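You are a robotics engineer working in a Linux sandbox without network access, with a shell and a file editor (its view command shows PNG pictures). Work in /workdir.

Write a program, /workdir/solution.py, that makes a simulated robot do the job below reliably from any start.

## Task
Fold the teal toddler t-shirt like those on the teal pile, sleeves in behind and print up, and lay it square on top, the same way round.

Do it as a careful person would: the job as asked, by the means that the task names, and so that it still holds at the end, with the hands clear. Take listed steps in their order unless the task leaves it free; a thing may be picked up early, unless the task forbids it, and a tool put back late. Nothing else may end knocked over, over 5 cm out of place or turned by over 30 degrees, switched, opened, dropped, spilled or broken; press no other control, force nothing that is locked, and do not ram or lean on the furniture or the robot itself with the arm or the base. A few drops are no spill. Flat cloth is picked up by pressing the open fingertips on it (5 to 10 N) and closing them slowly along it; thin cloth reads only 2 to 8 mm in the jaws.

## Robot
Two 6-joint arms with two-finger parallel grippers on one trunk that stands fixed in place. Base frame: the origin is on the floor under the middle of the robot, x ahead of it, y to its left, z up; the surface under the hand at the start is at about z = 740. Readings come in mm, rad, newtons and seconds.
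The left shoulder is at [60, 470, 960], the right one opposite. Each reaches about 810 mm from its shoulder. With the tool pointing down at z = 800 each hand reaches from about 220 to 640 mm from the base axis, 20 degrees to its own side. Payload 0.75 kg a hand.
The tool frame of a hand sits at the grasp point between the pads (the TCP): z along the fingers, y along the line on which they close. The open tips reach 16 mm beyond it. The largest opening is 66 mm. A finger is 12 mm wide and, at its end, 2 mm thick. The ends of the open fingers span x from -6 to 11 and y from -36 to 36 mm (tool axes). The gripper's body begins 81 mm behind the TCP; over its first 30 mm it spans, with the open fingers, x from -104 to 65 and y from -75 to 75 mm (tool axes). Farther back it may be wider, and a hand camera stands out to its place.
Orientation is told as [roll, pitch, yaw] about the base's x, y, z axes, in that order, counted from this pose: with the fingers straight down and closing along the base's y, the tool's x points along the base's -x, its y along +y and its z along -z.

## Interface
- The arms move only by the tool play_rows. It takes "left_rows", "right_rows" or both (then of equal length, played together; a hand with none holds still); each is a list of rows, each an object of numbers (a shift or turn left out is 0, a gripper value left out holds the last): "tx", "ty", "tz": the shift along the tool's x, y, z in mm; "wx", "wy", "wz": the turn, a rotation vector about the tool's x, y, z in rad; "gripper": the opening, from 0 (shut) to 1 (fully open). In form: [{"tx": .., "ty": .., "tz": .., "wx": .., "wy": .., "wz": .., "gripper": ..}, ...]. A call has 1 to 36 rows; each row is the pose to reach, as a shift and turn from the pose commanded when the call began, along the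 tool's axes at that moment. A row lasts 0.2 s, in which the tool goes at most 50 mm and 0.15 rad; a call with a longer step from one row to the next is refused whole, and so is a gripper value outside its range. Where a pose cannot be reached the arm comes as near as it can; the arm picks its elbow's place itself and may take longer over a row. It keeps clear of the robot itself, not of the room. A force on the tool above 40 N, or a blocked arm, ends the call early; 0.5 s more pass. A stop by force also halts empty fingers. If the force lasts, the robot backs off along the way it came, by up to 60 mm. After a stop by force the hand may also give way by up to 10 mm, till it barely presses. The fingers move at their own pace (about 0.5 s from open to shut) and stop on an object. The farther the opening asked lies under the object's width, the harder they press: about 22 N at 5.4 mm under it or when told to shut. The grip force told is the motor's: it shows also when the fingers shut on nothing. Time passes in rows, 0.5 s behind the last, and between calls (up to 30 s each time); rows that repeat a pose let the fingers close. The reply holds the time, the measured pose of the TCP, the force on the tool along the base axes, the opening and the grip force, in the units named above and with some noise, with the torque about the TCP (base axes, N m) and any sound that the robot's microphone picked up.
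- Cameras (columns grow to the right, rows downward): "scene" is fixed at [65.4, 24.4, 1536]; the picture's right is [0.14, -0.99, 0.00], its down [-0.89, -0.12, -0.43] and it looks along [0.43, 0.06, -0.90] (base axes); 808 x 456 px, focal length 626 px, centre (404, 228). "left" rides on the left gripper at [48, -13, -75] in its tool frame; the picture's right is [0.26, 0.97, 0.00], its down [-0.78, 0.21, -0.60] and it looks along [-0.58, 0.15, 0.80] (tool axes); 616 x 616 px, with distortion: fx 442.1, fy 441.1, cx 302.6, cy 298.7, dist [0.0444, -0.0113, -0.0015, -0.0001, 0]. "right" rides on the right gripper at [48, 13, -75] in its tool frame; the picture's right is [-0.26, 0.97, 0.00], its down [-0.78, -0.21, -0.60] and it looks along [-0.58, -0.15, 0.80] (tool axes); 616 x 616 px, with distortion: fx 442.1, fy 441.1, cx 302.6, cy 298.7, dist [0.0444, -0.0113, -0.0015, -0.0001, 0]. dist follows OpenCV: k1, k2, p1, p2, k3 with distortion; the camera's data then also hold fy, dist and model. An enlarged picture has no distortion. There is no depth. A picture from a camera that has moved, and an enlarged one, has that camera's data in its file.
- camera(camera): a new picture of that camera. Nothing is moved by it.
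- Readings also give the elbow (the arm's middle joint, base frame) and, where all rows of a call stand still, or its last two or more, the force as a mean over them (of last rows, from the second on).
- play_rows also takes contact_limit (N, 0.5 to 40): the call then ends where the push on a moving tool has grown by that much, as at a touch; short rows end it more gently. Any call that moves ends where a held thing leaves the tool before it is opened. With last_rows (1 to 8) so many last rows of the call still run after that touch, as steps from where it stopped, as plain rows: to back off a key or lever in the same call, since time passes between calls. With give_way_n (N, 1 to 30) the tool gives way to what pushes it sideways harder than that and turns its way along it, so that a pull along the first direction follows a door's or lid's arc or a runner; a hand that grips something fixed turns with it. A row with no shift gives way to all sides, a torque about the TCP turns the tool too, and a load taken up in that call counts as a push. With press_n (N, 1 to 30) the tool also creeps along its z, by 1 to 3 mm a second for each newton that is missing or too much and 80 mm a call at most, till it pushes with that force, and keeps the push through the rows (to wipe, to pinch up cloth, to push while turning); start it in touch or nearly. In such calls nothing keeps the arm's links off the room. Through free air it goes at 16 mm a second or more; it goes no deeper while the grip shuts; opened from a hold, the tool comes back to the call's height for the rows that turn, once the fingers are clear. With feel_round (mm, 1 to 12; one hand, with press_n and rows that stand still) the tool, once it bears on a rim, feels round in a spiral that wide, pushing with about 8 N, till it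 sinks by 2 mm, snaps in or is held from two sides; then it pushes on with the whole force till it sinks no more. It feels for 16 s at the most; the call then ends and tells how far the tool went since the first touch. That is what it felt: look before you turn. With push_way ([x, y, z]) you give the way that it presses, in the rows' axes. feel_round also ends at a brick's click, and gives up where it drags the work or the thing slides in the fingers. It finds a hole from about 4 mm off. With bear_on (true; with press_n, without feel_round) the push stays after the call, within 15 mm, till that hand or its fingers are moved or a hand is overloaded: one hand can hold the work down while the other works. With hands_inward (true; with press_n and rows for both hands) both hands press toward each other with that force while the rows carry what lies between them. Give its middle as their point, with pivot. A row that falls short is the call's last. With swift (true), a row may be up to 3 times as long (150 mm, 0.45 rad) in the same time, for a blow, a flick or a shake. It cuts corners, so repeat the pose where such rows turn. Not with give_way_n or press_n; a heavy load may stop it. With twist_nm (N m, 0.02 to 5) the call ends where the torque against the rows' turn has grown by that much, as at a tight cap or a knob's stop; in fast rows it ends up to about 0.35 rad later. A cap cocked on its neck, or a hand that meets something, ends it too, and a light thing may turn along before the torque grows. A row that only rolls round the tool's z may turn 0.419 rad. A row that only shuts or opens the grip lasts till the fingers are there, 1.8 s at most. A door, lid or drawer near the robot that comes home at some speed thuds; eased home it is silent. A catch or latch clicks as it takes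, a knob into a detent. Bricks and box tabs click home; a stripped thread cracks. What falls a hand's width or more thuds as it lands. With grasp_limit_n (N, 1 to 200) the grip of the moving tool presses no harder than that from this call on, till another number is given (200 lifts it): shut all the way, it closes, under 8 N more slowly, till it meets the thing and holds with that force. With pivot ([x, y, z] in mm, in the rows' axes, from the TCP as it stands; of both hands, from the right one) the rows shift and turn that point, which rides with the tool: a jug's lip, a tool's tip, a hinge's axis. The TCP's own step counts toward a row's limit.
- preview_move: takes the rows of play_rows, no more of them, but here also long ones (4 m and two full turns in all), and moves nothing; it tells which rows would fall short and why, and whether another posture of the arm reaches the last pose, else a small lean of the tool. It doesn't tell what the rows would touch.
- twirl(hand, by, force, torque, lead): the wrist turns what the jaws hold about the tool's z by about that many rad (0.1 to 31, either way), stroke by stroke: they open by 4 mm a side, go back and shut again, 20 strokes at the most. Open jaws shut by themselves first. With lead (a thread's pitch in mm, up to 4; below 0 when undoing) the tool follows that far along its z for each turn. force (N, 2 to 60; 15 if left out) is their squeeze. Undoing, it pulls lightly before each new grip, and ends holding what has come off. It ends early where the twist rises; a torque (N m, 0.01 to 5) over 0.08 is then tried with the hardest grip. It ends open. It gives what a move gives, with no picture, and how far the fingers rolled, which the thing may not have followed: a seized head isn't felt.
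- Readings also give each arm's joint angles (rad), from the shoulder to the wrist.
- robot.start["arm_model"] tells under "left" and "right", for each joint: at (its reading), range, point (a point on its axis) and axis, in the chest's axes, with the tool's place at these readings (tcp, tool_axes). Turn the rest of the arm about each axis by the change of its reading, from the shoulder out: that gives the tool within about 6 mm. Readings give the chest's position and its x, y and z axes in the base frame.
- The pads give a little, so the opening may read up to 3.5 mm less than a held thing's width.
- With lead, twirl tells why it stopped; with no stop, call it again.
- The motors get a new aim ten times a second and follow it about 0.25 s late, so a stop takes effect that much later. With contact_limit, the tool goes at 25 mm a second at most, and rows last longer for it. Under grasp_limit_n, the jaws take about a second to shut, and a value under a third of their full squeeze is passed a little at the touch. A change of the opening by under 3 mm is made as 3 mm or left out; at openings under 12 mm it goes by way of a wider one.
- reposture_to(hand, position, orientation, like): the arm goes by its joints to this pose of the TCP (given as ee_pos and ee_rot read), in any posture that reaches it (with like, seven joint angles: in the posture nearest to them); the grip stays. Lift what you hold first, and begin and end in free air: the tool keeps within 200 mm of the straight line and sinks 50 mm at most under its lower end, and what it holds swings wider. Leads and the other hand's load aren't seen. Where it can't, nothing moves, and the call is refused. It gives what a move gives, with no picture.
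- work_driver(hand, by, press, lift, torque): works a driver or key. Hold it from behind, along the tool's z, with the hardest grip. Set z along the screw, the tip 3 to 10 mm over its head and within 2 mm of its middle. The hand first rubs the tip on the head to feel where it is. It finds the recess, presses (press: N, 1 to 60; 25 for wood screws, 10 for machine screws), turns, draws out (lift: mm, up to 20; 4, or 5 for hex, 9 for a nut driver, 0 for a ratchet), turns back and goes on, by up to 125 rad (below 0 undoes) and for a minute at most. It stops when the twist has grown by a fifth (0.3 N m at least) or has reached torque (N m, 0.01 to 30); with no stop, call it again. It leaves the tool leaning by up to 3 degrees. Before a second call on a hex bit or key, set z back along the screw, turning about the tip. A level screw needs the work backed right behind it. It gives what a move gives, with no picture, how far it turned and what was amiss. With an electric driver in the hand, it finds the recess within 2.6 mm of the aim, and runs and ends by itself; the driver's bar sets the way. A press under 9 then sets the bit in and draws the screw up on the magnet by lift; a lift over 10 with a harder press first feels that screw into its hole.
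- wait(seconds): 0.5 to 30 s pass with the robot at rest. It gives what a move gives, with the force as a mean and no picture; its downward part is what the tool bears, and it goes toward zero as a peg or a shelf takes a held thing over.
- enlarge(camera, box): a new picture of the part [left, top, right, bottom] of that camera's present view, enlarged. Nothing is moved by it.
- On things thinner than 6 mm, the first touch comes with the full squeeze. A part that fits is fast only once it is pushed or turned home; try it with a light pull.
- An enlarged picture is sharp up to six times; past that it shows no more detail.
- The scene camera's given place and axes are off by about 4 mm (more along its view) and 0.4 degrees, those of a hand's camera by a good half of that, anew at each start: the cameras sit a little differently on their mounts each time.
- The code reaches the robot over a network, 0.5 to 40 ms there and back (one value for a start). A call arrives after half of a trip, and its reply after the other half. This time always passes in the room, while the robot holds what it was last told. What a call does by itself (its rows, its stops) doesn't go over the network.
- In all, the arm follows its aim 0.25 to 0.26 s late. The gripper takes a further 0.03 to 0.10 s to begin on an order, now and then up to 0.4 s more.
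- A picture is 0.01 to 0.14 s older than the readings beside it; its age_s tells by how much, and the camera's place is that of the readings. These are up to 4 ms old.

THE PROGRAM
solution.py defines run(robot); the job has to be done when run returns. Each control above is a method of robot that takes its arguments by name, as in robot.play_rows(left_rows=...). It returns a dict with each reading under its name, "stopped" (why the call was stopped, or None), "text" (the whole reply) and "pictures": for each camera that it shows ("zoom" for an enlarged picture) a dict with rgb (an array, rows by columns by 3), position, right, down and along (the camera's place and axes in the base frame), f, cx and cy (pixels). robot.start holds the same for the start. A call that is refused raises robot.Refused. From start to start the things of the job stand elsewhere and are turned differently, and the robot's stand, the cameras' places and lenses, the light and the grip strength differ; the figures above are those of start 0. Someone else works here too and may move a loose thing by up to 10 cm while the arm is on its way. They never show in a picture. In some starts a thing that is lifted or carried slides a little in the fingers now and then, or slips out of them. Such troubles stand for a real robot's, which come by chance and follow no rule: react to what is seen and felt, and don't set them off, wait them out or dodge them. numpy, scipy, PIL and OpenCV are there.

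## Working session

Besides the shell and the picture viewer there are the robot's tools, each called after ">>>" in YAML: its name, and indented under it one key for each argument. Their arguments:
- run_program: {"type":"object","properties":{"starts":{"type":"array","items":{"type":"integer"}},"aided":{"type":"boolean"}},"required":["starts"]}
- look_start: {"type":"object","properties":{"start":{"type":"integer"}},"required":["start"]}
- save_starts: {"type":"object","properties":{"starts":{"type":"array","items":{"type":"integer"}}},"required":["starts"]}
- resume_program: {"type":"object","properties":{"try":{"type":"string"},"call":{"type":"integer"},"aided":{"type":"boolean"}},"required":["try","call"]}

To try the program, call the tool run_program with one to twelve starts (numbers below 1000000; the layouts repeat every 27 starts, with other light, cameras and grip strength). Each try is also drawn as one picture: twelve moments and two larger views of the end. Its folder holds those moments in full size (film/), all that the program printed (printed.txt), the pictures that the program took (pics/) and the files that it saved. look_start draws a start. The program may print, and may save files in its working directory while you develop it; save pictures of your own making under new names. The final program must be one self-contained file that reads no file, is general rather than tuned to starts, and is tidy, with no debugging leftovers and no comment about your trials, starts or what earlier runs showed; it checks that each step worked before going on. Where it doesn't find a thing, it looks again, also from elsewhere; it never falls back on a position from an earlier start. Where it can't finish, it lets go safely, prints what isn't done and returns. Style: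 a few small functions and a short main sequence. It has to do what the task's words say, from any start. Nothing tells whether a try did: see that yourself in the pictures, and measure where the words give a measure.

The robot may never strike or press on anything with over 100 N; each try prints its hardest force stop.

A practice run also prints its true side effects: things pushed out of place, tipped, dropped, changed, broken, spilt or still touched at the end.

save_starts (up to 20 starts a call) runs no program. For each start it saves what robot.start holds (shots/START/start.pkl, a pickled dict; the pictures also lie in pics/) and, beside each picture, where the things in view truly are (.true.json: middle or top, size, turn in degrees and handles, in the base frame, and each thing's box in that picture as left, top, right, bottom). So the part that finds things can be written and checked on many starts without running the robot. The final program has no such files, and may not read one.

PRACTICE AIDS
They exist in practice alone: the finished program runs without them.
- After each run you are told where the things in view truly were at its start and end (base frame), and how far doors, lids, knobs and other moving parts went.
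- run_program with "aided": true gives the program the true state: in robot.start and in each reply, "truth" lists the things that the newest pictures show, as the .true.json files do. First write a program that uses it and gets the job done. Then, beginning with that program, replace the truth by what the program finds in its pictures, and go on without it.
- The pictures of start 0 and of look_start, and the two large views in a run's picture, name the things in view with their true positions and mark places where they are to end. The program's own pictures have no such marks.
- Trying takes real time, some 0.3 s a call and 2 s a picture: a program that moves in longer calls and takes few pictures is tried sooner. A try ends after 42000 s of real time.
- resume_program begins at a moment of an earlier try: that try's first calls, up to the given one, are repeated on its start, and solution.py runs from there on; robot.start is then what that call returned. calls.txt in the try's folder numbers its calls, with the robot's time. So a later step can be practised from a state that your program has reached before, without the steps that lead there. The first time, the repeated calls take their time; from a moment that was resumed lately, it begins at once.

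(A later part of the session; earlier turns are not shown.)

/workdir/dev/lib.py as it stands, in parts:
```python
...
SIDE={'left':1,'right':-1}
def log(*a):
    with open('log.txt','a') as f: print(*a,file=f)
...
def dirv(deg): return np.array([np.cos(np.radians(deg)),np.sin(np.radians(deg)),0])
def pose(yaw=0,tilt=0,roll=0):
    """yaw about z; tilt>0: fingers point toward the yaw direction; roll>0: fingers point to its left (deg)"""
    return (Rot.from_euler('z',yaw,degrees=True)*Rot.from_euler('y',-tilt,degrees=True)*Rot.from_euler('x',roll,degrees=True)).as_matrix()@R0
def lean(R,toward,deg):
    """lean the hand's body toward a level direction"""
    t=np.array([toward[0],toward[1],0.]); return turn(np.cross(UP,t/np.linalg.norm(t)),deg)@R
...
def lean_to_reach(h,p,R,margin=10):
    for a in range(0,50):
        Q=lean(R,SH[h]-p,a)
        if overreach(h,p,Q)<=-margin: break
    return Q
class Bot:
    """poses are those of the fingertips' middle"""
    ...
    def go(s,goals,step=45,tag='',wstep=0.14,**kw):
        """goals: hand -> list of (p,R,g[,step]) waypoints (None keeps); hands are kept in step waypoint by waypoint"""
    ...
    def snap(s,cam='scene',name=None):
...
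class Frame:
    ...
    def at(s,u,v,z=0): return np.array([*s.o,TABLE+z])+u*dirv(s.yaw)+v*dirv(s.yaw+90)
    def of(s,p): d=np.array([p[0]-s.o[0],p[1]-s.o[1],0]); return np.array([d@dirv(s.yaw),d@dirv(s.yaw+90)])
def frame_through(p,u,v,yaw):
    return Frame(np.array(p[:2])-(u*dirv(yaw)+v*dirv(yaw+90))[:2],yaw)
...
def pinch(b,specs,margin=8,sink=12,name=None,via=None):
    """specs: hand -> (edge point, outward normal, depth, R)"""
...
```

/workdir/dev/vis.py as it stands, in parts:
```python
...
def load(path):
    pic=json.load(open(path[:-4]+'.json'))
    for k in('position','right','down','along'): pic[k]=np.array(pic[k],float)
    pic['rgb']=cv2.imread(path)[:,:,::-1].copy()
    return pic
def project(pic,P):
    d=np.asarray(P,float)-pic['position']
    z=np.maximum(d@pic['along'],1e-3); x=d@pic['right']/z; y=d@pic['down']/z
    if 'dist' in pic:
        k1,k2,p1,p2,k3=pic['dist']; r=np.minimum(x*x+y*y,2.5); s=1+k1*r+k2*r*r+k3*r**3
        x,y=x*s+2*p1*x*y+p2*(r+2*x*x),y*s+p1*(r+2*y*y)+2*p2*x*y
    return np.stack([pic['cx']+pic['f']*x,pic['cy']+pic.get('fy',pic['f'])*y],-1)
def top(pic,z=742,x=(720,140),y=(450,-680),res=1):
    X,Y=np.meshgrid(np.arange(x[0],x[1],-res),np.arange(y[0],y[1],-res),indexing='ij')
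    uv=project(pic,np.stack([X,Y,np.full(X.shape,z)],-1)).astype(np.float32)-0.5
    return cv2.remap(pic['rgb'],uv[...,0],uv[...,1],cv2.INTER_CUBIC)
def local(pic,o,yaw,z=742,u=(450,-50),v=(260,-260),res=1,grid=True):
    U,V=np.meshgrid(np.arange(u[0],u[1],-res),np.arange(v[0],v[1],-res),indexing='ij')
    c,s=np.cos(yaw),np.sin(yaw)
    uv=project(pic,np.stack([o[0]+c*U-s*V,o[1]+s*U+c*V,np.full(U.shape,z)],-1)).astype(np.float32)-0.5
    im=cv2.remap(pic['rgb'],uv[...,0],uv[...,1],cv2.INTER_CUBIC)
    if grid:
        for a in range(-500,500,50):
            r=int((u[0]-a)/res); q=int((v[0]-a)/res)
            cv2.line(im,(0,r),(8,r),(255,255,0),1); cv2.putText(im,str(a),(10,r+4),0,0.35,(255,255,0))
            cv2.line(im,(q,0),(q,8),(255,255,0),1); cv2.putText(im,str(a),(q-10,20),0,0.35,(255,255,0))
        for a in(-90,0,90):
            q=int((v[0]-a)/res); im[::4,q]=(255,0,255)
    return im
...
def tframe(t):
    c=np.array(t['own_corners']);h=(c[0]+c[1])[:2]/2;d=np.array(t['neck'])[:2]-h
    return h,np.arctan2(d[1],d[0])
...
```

View /workdir/m.png

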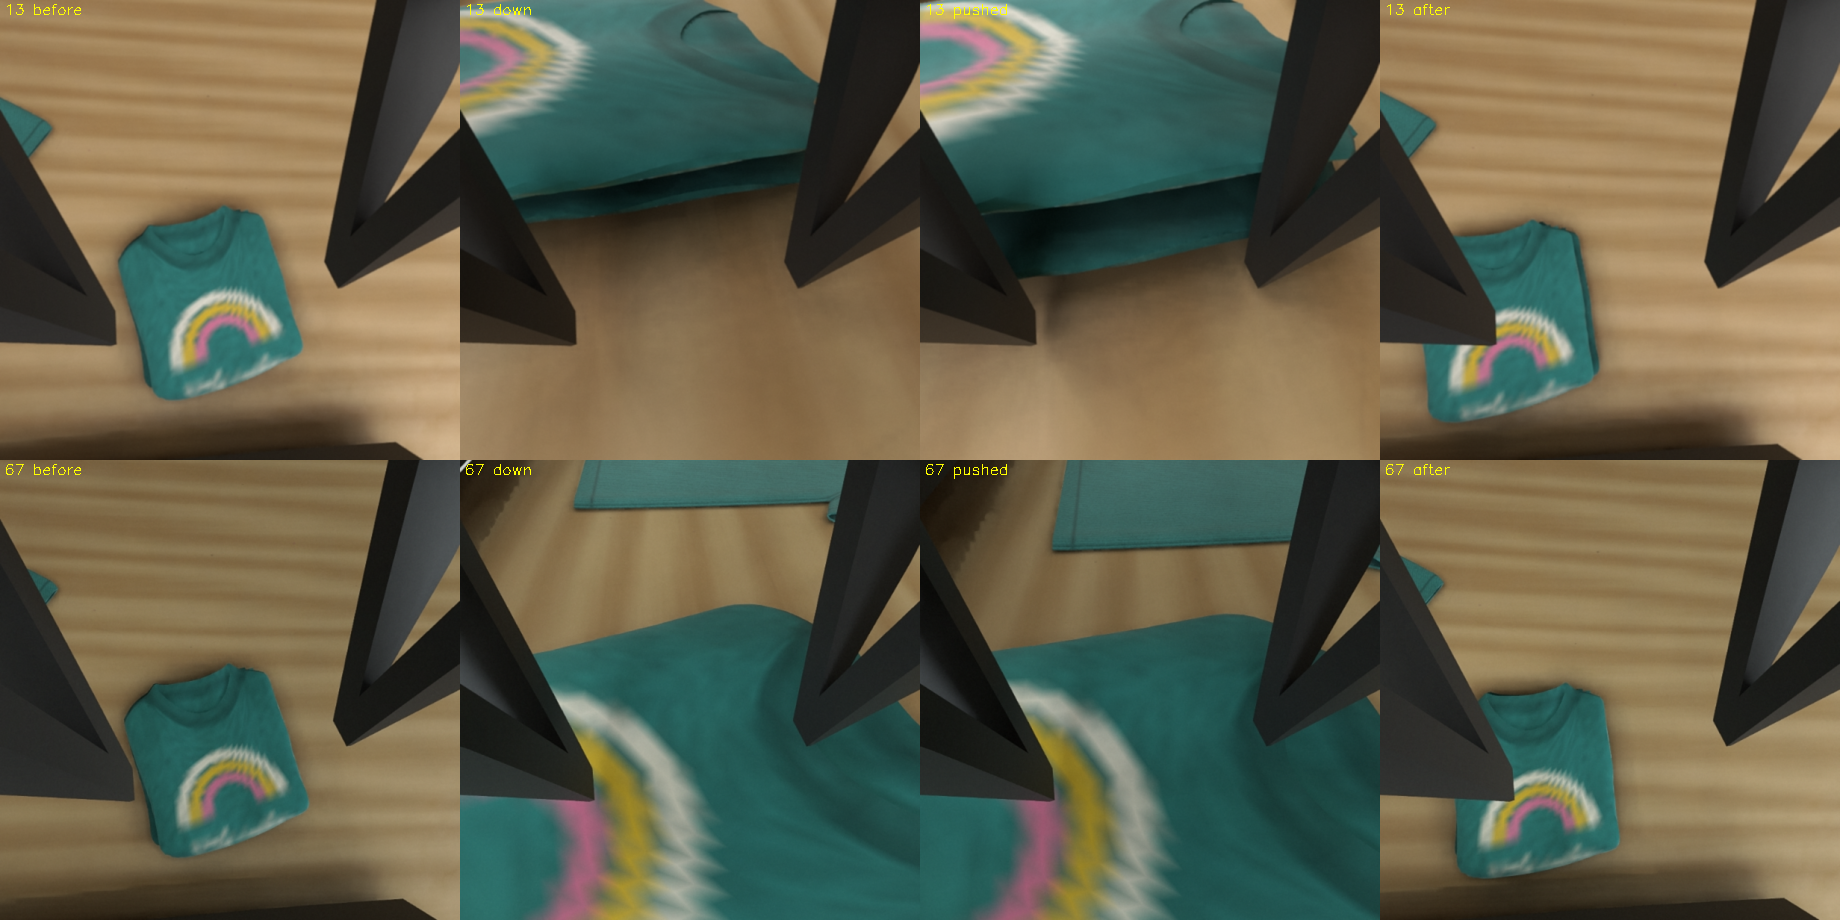

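>>> save_starts:
  starts: [27,28,29,30,31,32,33,34,35,36,37,38,39,54,55,56,57,58,59,60]

```text
shots/27: start.pkl, pics/000_scene.true.json, pics/000_right.true.json, pics/000_left.true.json
shots/28: start.pkl, pics/000_scene.true.json, pics/000_right.true.json, pics/000_left.true.json
shots/29: start.pkl, pics/000_scene.true.json, pics/000_right.true.json, pics/000_left.true.json
shots/30: start.pkl, pics/000_scene.true.json, pics/000_right.true.json, pics/000_left.true.json
shots/31: start.pkl, pics/000_scene.true.json, pics/000_right.true.json, pics/000_left.true.json
shots/32: start.pkl, pics/000_scene.true.json, pics/000_right.true.json, pics/000_left.true.json
shots/33: start.pkl, pics/000_scene.true.json, pics/000_right.true.json, pics/000_left.true.json
shots/34: start.pkl, pics/000_scene.true.json, pics/000_right.true.json, pics/000_left.true.json
shots/35: start.pkl, pics/000_scene.true.json, pics/000_right.true.json, pics/000_left.true.json
shots/36: start.pkl, pics/000_scene.true.json, pics/000_right.true.json, pics/000_left.true.json
shots/37: start.pkl, pics/000_scene.true.json, pics/000_right.true.json, pics/000_left.true.json
shots/38: start.pkl, pics/000_scene.true.json, pics/000_right.true.json, pics/000_left.true.json
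shots/39: start.pkl, pics/000_scene.true.json, pics/000_right.true.json, pics/000_left.true.json
shots/54: start.pkl, pics/000_scene.true.json, pics/000_right.true.json, pics/000_left.true.json
shots/55: start.pkl, pics/000_scene.true.json, pics/000_right.true.json, pics/000_left.true.json
shots/56: start.pkl, pics/000_scene.true.json, pics/000_right.true.json, pics/000_left.true.json
shots/57: start.pkl, pics/000_scene.true.json, pics/000_right.true.json, pics/000_left.true.json
shots/58: start.pkl, pics/000_scene.true.json, pics/000_right.true.json, pics/000_left.true.json
shots/59: start.pkl, pics/000_scene.true.json, pics/000_right.true.json, pics/000_left.true.json
shots/60: start.pkl, pics/000_scene.true.json, pics/000_right.true.json, pics/000_left.true.json
```

>>> save_starts:
  starts: [61,62,63,64,65,66,81,82,83,84,85,86,87,88,89,90,91,92,93,108]

```text
shots/61: start.pkl, pics/000_scene.true.json, pics/000_right.true.json, pics/000_left.true.json
shots/62: start.pkl, pics/000_scene.true.json, pics/000_right.true.json, pics/000_left.true.json
shots/63: start.pkl, pics/000_scene.true.json, pics/000_right.true.json, pics/000_left.true.json
shots/64: start.pkl, pics/000_scene.true.json, pics/000_right.true.json, pics/000_left.true.json
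shots/65: start.pkl, pics/000_scene.true.json, pics/000_right.true.json, pics/000_left.true.json
shots/66: start.pkl, pics/000_scene.true.json, pics/000_right.true.json, pics/000_left.true.json
shots/81: start.pkl, pics/000_scene.true.json, pics/000_right.true.json, pics/000_left.true.json
shots/82: start.pkl, pics/000_scene.true.json, pics/000_right.true.json, pics/000_left.true.json
shots/83: start.pkl, pics/000_scene.true.json, pics/000_right.true.json, pics/000_left.true.json
shots/84: start.pkl, pics/000_scene.true.json, pics/000_right.true.json, pics/000_left.true.json
shots/85: start.pkl, pics/000_scene.true.json, pics/000_right.true.json, pics/000_left.true.json
shots/86: start.pkl, pics/000_scene.true.json, pics/000_right.true.json, pics/000_left.true.json
shots/87: start.pkl, pics/000_scene.true.json, pics/000_right.true.json, pics/000_left.true.json
shots/88: start.pkl, pics/000_scene.true.json, pics/000_right.true.json, pics/000_left.true.json
shots/89: start.pkl, pics/000_scene.true.json, pics/000_right.true.json, pics/000_left.true.json
shots/90: start.pkl, pics/000_scene.true.json, pics/000_right.true.json, pics/000_left.true.json
shots/91: start.pkl, pics/000_scene.true.json, pics/000_right.true.json, pics/000_left.true.json
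shots/92: start.pkl, pics/000_scene.true.json, pics/000_right.true.json, pics/000_left.true.json
shots/93: start.pkl, pics/000_scene.true.json, pics/000_right.true.json, pics/000_left.true.json
shots/108: start.pkl, pics/000_scene.true.json, pics/000_right.true.json, pics/000_left.true.json
```

```bash
cd /workdir; cat > dev/cover.py <<'E'
import sys; sys.path.insert(0,'/workdir/dev')
from vis import *
import glob
pics=[]
for d in sorted(glob.glob('shots/*'),key=lambda s:int(s.split('/')[-1])):
    st=pickle.load(open(d+'/start.pkl','rb')); p=st['pictures']['scene']
    p={k:(np.array(v) if k in('position','right','down','along') else v) for k,v in p.items()}; pics.append((int(d.split('/')[-1]),p))
X,Y=np.meshgrid(np.arange(700,150,-50),np.arange(350,-651,-50),indexing='ij')
n=np.zeros(X.shape)
for s,p in pics:
    uv=project(p,np.stack([X,Y,np.full(X.shape,750)],-1)); H,W=p['rgb'].shape[:2]
    n+=(uv[...,0]>2)&(uv[...,0]<W-2)&(uv[...,1]>2)&(uv[...,1]<H-2)
print(len(pics)); print('    ',' '.join('%4d'%y for y in Y[0]))
for x,r in zip(X[:,0],n): print('%4d'%x,' '.join('%4d'%v for v in r))
P=np.array([p['position'] for s,p in pics]); print(P.min(0),P.max(0),P.mean(0)); print(np.round([p['f'] for s,p in pics]))
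for s in range(14):
    t=json.load(open(glob.glob(f'shots/{s}/pics/*scene.true.json')[0]))['things']
    for k in (27,54,81):
        for f in glob.glob(f'shots/{s+k}/pics/*.true.json'): t+=json.load(open(f))['things']
    sh=[a for a in t if 'toddler' in a['name']][0]; o,y=tframe(sh); pl=sorted([a for a in t if 'folded' in a['name']],key=lambda a:-a['centre'][2])
    print(s,np.round(o),round(np.degrees(y)),[(a['centre'],a['yaw']+90,a['size']) for a in pl[:1]],set(a['name'] for a in t if 'teal' not in a['name']))
E
python3 dev/cover.py
```

```text
54
      350  300  250  200  150  100   50    0  -50 -100 -150 -200 -250 -300 -350 -400 -450 -500 -550 -600 -650
 700   25   27   31   32   35   35   35   35   35   37   37   39   39   36   31   22   15   12    6    4    2
 650   34   39   40   40   39   40   40   41   42   43   44   43   43   44   42   33   20   12    7    7    4
 600   42   43   43   43   45   45   45   46   48   47   47   48   48   48   47   45   32   21   14   12    7
 550   45   45   46   46   46   46   49   49   48   49   49   49   49   50   49   47   39   26   18   15   11
 500   47   48   48   48   51   52   53   53   53   52   52   52   52   52   50   49   41   32   20   17   12
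 450   49   49   49   53   54   54   54   54   54   54   54   53   53   53   49   49   40   34   24   15   14
 400   50   52   54   54   54   54   54   54   54   54   54   54   53   51   51   49   41   34   25   18   14
 350   52   54   54   54   54   54   54   54   54   54   54   54   53   51   50   47   42   33   25   19   16
 300   51   52   54   54   54   54   54   54   54   54   54   53   52   50   48   47   40   30   25   18   15
 250   47   49   52   53   54   54   54   54   54   54   54   53   50   49   48   44   34   28   21   17   12
 200   45   47   48   50   52   54   54   54   54   54   52   48   47   46   44   37   33   28   19   15    8
[ -44.8 -238.6 1530.1] [ 684.9  220.8 1908.7] [ 202.05         24.49444444 1596.51481481]
[626. 626. 626. 626. 626. 626. 626. 626. 626. 626. 626. 626. 626. 626.
 626. 626. 626. 626. 626. 626. 620. 626. 626. 617. 626. 626. 626. 626.
 626. 626. 626. 626. 626. 626. 626. 626. 626. 626. 626. 626. 626. 626.
 626. 594. 626. 626. 626. 626. 626. 626. 626. 626. 626. 626.]
0 [236. 116.] -8 [([377.0, -301.0, 770.0], -14.0, [180.0, 199.0, 20.0])] set()
1 [228.  58.] 2 [([320.0, -409.0, 770.0], -4.0, [180.0, 199.0, 20.0])] set()
2 [249.  50.] -2 [([424.0, -363.0, 770.0], 11.0, [180.0, 199.0, 20.0])] set()
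3 [230. -40.] -4 [([339.0, -520.0, 770.0], 29.0, [180.0, 199.0, 20.0])] set()
4 [237.  18.] 3 [([357.0, -430.0, 770.0], -2.0, [180.0, 199.0, 20.0])] set()
5 [234.  72.] -6 [([454.0, -430.0, 770.0], 9.0, [180.0, 199.0, 20.0])] set()
6 [210.   6.] -9 [([439.0, -407.0, 770.0], 28.0, [180.0, 199.0, 20.0])] set()
7 [260.  71.] 18 [([421.0, -275.0, 770.0], 32.0, [180.0, 199.0, 20.0])] set()
8 [218. 102.] -11 [([368.0, -359.0, 770.0], 4.0, [180.0, 199.0, 20.0])] set()
9 [248. 148.] -22 [([463.0, -377.0, 770.0], 20.0, [180.0, 199.0, 20.0])] set()
10 [252. -24.] 20 [([440.0, -383.0, 770.0], 16.0, [180.0, 199.0, 20.0])] set()
11 [232. 106.] 3 [([446.0, -387.0, 770.0], -6.0, [180.0, 199.0, 20.0])] set()
12 [214. -91.] 11 [([394.0, -474.0, 770.0], -3.0, [180.0, 199.0, 20.0])] set()
13 [255.  14.] 0 [([333.0, -415.0, 770.0], 15.0, [180.0, 199.0, 20.0])] set()
```

```bash
cd /workdir; head -16 runs/012_start13/calls.txt | tail -5; grep -h -A1 "truth raised" runs/012_start13/log.txt runs/012_start40/log.txt| cut -c1-200; grep -h "truth over" runs/012_start13/log.txt runs/012_start40/log.txt; for s in 13 40 67 94 121 148 175 202 229 256; do grep -h "truth rightend" runs/012_start$s/log.txt; done
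python3 - <<'E'
s=open('/workdir/dev/vis.py').read()
a=s.index('def project'); b=s.index('def local')
s2=s[a:b]+'''
def teal(rgb):
    f=cv2.GaussianBlur(rgb.astype(np.float32),(0,0),1.0); R,G=f[...,0],f[...,1]
    return (G-R)/(G+R+8)>0.10
def blob(pic,near,z=748):
    pic={**pic,**{k:np.array(pic[k],float) for k in('position','right','down','along')}}
    m=teal(top(pic,z)).astype(np.uint8); m=cv2.morphologyEx(m,cv2.MORPH_OPEN,np.ones((5,5)))
    cs=[c for c in cv2.findContours(m,cv2.RETR_EXTERNAL,cv2.CHAIN_APPROX_NONE)[0] if cv2.contourArea(c)>5000]
    Ps=[np.c_[720-c[:,0,1],450-c[:,0,0]].astype(float) for c in cs]
    return min(Ps,key=lambda P:np.linalg.norm(P.mean(0)-np.array(near[:2])))
def box(P,yaw0):
    """frame at the box's middle, half length, half width"""
    F=Frame(P.mean(0),yaw0)
    for _ in range(3):
        Q=np.array([F.of(p) for p in P]); u,v=Q.T; lo,hi=np.percentile(Q,[3,97],axis=0); c=(lo+hi)/2; h=(hi-lo)/2
        sides=[(abs(u-c[0])<.7*h[0])&(s*(v-c[1])>0) for s in(1,-1)]
        ends=[(abs(v-c[1])<.7*h[1])&(s*(u-c[0])>0) for s in(1,-1)]
        k=np.mean([np.polyfit(u[m],v[m],1)[0] for m in sides]); l,r=[np.median(v[m]) for m in sides]; f,n=[np.median(u[m]) for m in ends]
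        F=Frame(F.at((f+n)/2,(l+r)/2),F.yaw+np.degrees(k))
    log('box',np.round(F.o),round(F.yaw,1),'L',round(f-n),'W',round(l-r))
    return F,(f-n)/2,(l-r)/2
def zoom(b,name,c,half=170,z=750):
    pic=b.scene; P=np.array([[c[0]+i*half,c[1]+j*half,z] for i in(-1,1) for j in(-1,1)]); uv=project(pic,P)
    lo=np.maximum(uv.min(0),0); hi=np.minimum(uv.max(0),[808,456])
    r=b.r.enlarge(camera='scene',box=[int(lo[0]),int(lo[1]),int(hi[0]),int(hi[1])]); pic=r['pictures']['zoom']
    import pickle
    cv2.imwrite(name+'.png',pic['rgb'][:,:,::-1])
    pickle.dump({**{k:v for k,v in {**b.last,**r}.items() if k!='pictures'},'cam':'scene','pic':{k:v for k,v in pic.items() if k!='rgb'}},open(name+'.pkl','wb'))
    return pic
def pile_truth(b,cam='scene'):
    t=sorted([t for t in b.r.camera(camera=cam).get('truth',[]) if 'folded' in t['name']],key=lambda t:-t['centre'][2])
    log('pile',[(a['centre'],a['yaw']+90) for a in t])
    return Frame(t[0]['centre'],t[0]['yaw']+90) if t else None
'''
open('/workdir/dev/lib2.py','w').write(s2)
E
cat > dev/e10.py <<'E'
import os
def both(f): return {h:f(h,s) for h,s in SIDE.items()}
def half(b,F,w,v0=78,rise=200,sweep=30,gap=22):
    d=26; n=-dirv(F.yaw)
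    Rs=both(lambda h,s:lean(pose(F.yaw+s*90,-16,0),n,2))
    pinch(b,both(lambda h,s:(F.at(0,s*v0),n,d,Rs[h])))
    b.go(both(lambda h,s:[(F.at(u,s*(v0+2),z),None,0,st) for u,z,st in((d,12,25),(d+10,70,25),(d+10,rise,15),(d+10,rise,15),(d+10,rise,15))]),tag='raise')
    b.snap('scene','raised')
    neck=F.of(b.shirt['neck']); log('neck',neck)
    u1=neck[0]-d-2; u0=d+10; v=neck[1]
    way=both(lambda h,s:[])
    for k,z in((.1,175),(.3,150),(.6,112),(.85,62),(1,22)):
        for h,s in SIDE.items():
            P=F.at(u0+(u1-u0)*k,s*(v0+2)+v*k,z); way[h].append((P,lean_to_reach(h,P,Rs[h]),0,20))
    b.go(way,tag='over'); b.snap('scene','over')
    w={}
    for h,s in SIDE.items():
        P=F.at(u1+sweep,s*(v0+8)+v,20); R=lean_to_reach(h,P,Rs[h])
        w[h]=[(None,None,gap),(P,R,None,15),(P+60*UP,R,None),(P+100*UP+[-50,s*200,0],R,None)]
    b.go(w,tag='rel'); b.snap('scene'); 
    G=frame_through(b.shirt['neck'],85,0,F.yaw)
    zoom(b,'half',G.o)
    return G
def slide(b,A,B,a0,r=62,g=50,sink=10,bend=0):
    """press both hands on the bundle at frame A and take it to frame B; a0: direction of the left hand from the middle"""
    def hand(h,s,k,z):
        c=A.at(0,0,z)*(1-k)+B.at(0,0,z)*k; a=a0+k*(B.yaw-A.yaw)+(0 if s>0 else -180)
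        P=c+r*dirv(a); return P,lean_to_reach(h,P,pose(a,-16),margin=2),g
    b.go(both(lambda h,s:[hand(h,s,0,90),hand(h,s,0,25)+(30,),hand(h,s,0,-sink)+(12,)]),tag='press')
    b.go(both(lambda h,s:[hand(h,s,k,-sink)+(15,) for k in np.linspace(0,1,19)[1:]]),tag='slide')
    b.go(both(lambda h,s:[hand(h,s,1,20)+(15,),hand(h,s,1,90)]),tag='up')
def away(b): b.go(both(lambda h,s:([330,s*430,950],pose(s*90,-10),40)),tag='away')
def drag_pile(b,A,to):
    h='right'; R=pose(-90)
    b.go({h:[(A.at(0,0,130),R,30),(A.at(0,0,55),R,30,30),(A.at(0,0,28),R,30,10)]},tag='down')
    b.go({h:[(np.array([*to,TABLE+28]),R,30,20),(np.array([*to,TABLE+130]),R,30,30)]},tag='drag')
def flip(b,G,L,W,P,d,inset,ln,sweep=30,gap=24):
    n=dirv(G.yaw); v0=W-inset; top=40
    Rs=both(lambda h,s:lean(pose(G.yaw%360-180+s*90,-16,0),n,2))
    pinch(b,both(lambda h,s:(G.at(L,-s*v0),n,d,Rs[h])),margin=12)
    l=2*L-d
    b.go(both(lambda h,s:[(G.at(L-d-k*l,-s*(v0+2),z),None,0,20) for k,z in((0,15),(.1,.45*l),(.35,.8*l),(.6,l+top+35))]),tag='lift')
    zoom(b,'hang',G.o)
    Rs=both(lambda h,s:pose(P.yaw+s*90,-16,0)); m=dirv(P.yaw); u1=95-d; u0=u1-l*.95
    b.go(both(lambda h,s:[(P.at(u0,s*(v0+2),l+top+35),Rs[h],0,15)]*3),tag='carry')
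    zoom(b,'there',P.o)
    def wp(h,s,u,z,k,g,st,dv=2):
        p=P.at(u,s*(v0+dv),z); return p,lean_to_reach(h,p,lean(Rs[h],m,ln*k),margin=2),g,st
    b.go(both(lambda h,s:[wp(h,s,u0+(u1-u0)*k,top+z*l+12,k,0,15) for k,z in((0,.92),(.2,.84),(.5,.62),(.8,.32),(.93,.12),(1,0))]),tag='lay')
    zoom(b,'laid',P.o)
    b.go(both(lambda h,s:[(None,None,gap),wp(h,s,u1+sweep,top+12,1,gap,12,8),wp(h,s,u1+sweep+5,top+80,.5,gap,30,15)]),tag='rel')
def main(robot):
    b=Bot(robot); st=int(os.getcwd().split('start')[-1]); k=st//27
    b.scene=b.snap('scene'); b.scene={**b.scene,**{k:np.array(b.scene[k],float) for k in('position','right','down','along')}}
    c=np.array(b.shirt['own_corners']); P=blob(b.scene,[400,0]); P=P[P[:,0]<470]
    hem=P[P[:,0]<290]; vl,vr=np.percentile(hem[:,1],[98,2]); y0=(c[0,1]+c[1,1])/2
    o=np.array([(c[0,0]+c[1,0])/2,y0]); dd=np.array(b.shirt['neck'][:2])-o
    F=Frame(o,np.degrees(np.arctan2(dd[1],dd[0]))); W=(vl-vr)/2; log('strip',o,F.yaw,W)
    G=half(b,F,W,v0=W-(10,14,10,14)[k%4],sweep=(30,30,20,20)[k%4])
    M=Frame([390,10],G.yaw-90); slide(b,G,M,135)
    away(b); M,L,W=box(blob(zoom(b,'turn1',M.o),M.o),M.yaw)
    E=Frame([385,170],-180); slide(b,M,E,135)
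    away(b); E,L,W=box(blob(zoom(b,'turn2',E.o),E.o),E.yaw)
    drag_pile(b,Frame([334,-410],15),[345,-50]); away(b)
    P=pile_truth(b); E,L,W=box(blob(zoom(b,'ready',[370,60],240),E.o),E.yaw)
    flip(b,E,L-8,W,P,d=(30,30,38,38)[k%4],inset=(14,20,14,20)[k%4],ln=(20,0,0,20)[k%4])
    away(b); zoom(b,'placed',P.o); b.snap('scene','placed0')
    h='right'; R=pose(P.yaw-90,22)
    b.go({h:[(P.at(0,125,150),R,66),(P.at(0,125,10),R,66,30)]},tag='down')
    b.go({h:[(P.at(0,-60,10),R,66,12),(P.at(0,-25,10),R,66),(P.at(0,0,150),R,66)]},tag='push')
    away(b); zoom(b,'back',P.at(0,-150)); pile_truth(b)
def run(robot):
    try: main(robot)
    except Exception:
        import traceback; log(traceback.format_exc())
E
cat dev/lib.py dev/lib2.py dev/e10.py > solution.py; python3 -c "import ast;ast.parse(open('solution.py').read())"
```

```text
12 29.2 s play_rows
13 29.2 s camera
14 32.5 s play_rows
15 33.6 s play_rows
16 35.1 s play_rows
truth raised [[282.0, -47.0, 1038.0], [287.0, 93.0, 1029.0], [357.0, -29.0, 769.0], [362.0, 48.0, 762.0]] [428.0, -5.0, 742.0] 1051.0
neck [175.77624163 -11.46380964]
--
truth raised [[286.0, -60.0, 1034.0], [290.0, 86.0, 1030.0], [360.0, -18.0, 765.0], [370.0, 32.0, 760.0]] [431.0, 2.0, 742.0] 1045.0
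neck [176.92183854 -10.55834847]
truth over [[401.0, -56.0, 779.0], [399.0, 82.0, 772.0], [342.0, -32.0, 754.0], [352.0, 47.0, 750.0]] [426.0, -5.0, 742.0] 793.0
truth over [[403.0, -71.0, 774.0], [401.0, 77.0, 772.0], [350.0, -19.0, 754.0], [360.0, 33.0, 752.0]] [429.0, 2.0, 742.0] 786.0
```

>>> resume_program:
  try: "012_start13"
  call: 13
  aided: true

```text
start 13: the program ran to its end; ended at 83 s after 29 calls; force stops 1, the hardest at 40 N; side effects: pressed pile was pushed out of place; picture: runs/016_start13/film.png
truly, at the start (base frame, mm): teal toddler t-shirt middle [460.0, 15.0, 742.0], its own corners (two of the hem, then the upper outer ends) [[256.0, -137.0, 742.0], [254.0, 164.0, 742.0], [559.0, 246.0, 743.0], [562.0, -214.0, 743.0]], the middle of its top edge [640.0, 16.0, 742.0], 100% lying open; folded teal t-shirt middle [333.0, -415.0, 770.0], turned -75.0 degrees; folded teal t-shirt middle [336.0, -405.0, 750.0], turned -77.0 degrees
truly, at the end (base frame, mm): teal toddler t-shirt middle [380.0, 132.0, 752.0], its own corners (two of the hem, then the upper outer ends) [[299.0, 60.0, 757.0], [403.0, 39.0, 760.0], [348.0, 130.0, 756.0], [417.0, 95.0, 751.0]], the middle of its top edge [352.0, 48.0, 742.0], 26% lying open; folded teal t-shirt middle [342.0, -64.0, 770.0], turned -75.0 degrees; folded teal t-shirt middle [346.0, -55.0, 750.0], turned -77.0 degrees
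```

>>> resume_program:
  try: "012_start40"
  call: 13
  aided: true

```text
start 40: the program ran to its end; ended at 89 s after 29 calls; force stops 0; side effects: pressed pile was pushed out of place; picture: runs/017_start40/film.png
truly, at the start (base frame, mm): teal toddler t-shirt middle [460.0, 15.0, 742.0], its own corners (two of the hem, then the upper outer ends) [[256.0, -137.0, 742.0], [254.0, 164.0, 742.0], [559.0, 246.0, 743.0], [562.0, -214.0, 743.0]], the middle of its top edge [640.0, 16.0, 742.0], 100% lying open; folded teal t-shirt middle [333.0, -415.0, 770.0], turned -75.0 degrees; folded teal t-shirt middle [336.0, -405.0, 750.0], turned -77.0 degrees
truly, at the end (base frame, mm): teal toddler t-shirt middle [386.0, 121.0, 752.0], its own corners (two of the hem, then the upper outer ends) [[401.0, 47.0, 745.0], [472.0, 61.0, 754.0], [371.0, 97.0, 751.0], [421.0, 112.0, 750.0]], the middle of its top edge [420.0, 42.0, 751.0], 25% lying open; folded teal t-shirt middle [342.0, -64.0, 770.0], turned -75.0 degrees; folded teal t-shirt middle [346.0, -55.0, 750.0], turned -78.0 degrees
```

```bash
cd /workdir; ls -lt --time-style=full-iso runs | head -4
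```

```text
total 216
drwxr-xr-x 4 agent agent 4096 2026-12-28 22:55:02.501626857 +0000 017_start40
drwxr-xr-x 4 agent agent 4096 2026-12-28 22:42:21.313594751 +0000 016_start13
drwxr-xr-x 4 agent agent 4096 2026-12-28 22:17:32.285531946 +0000 013_start67
```

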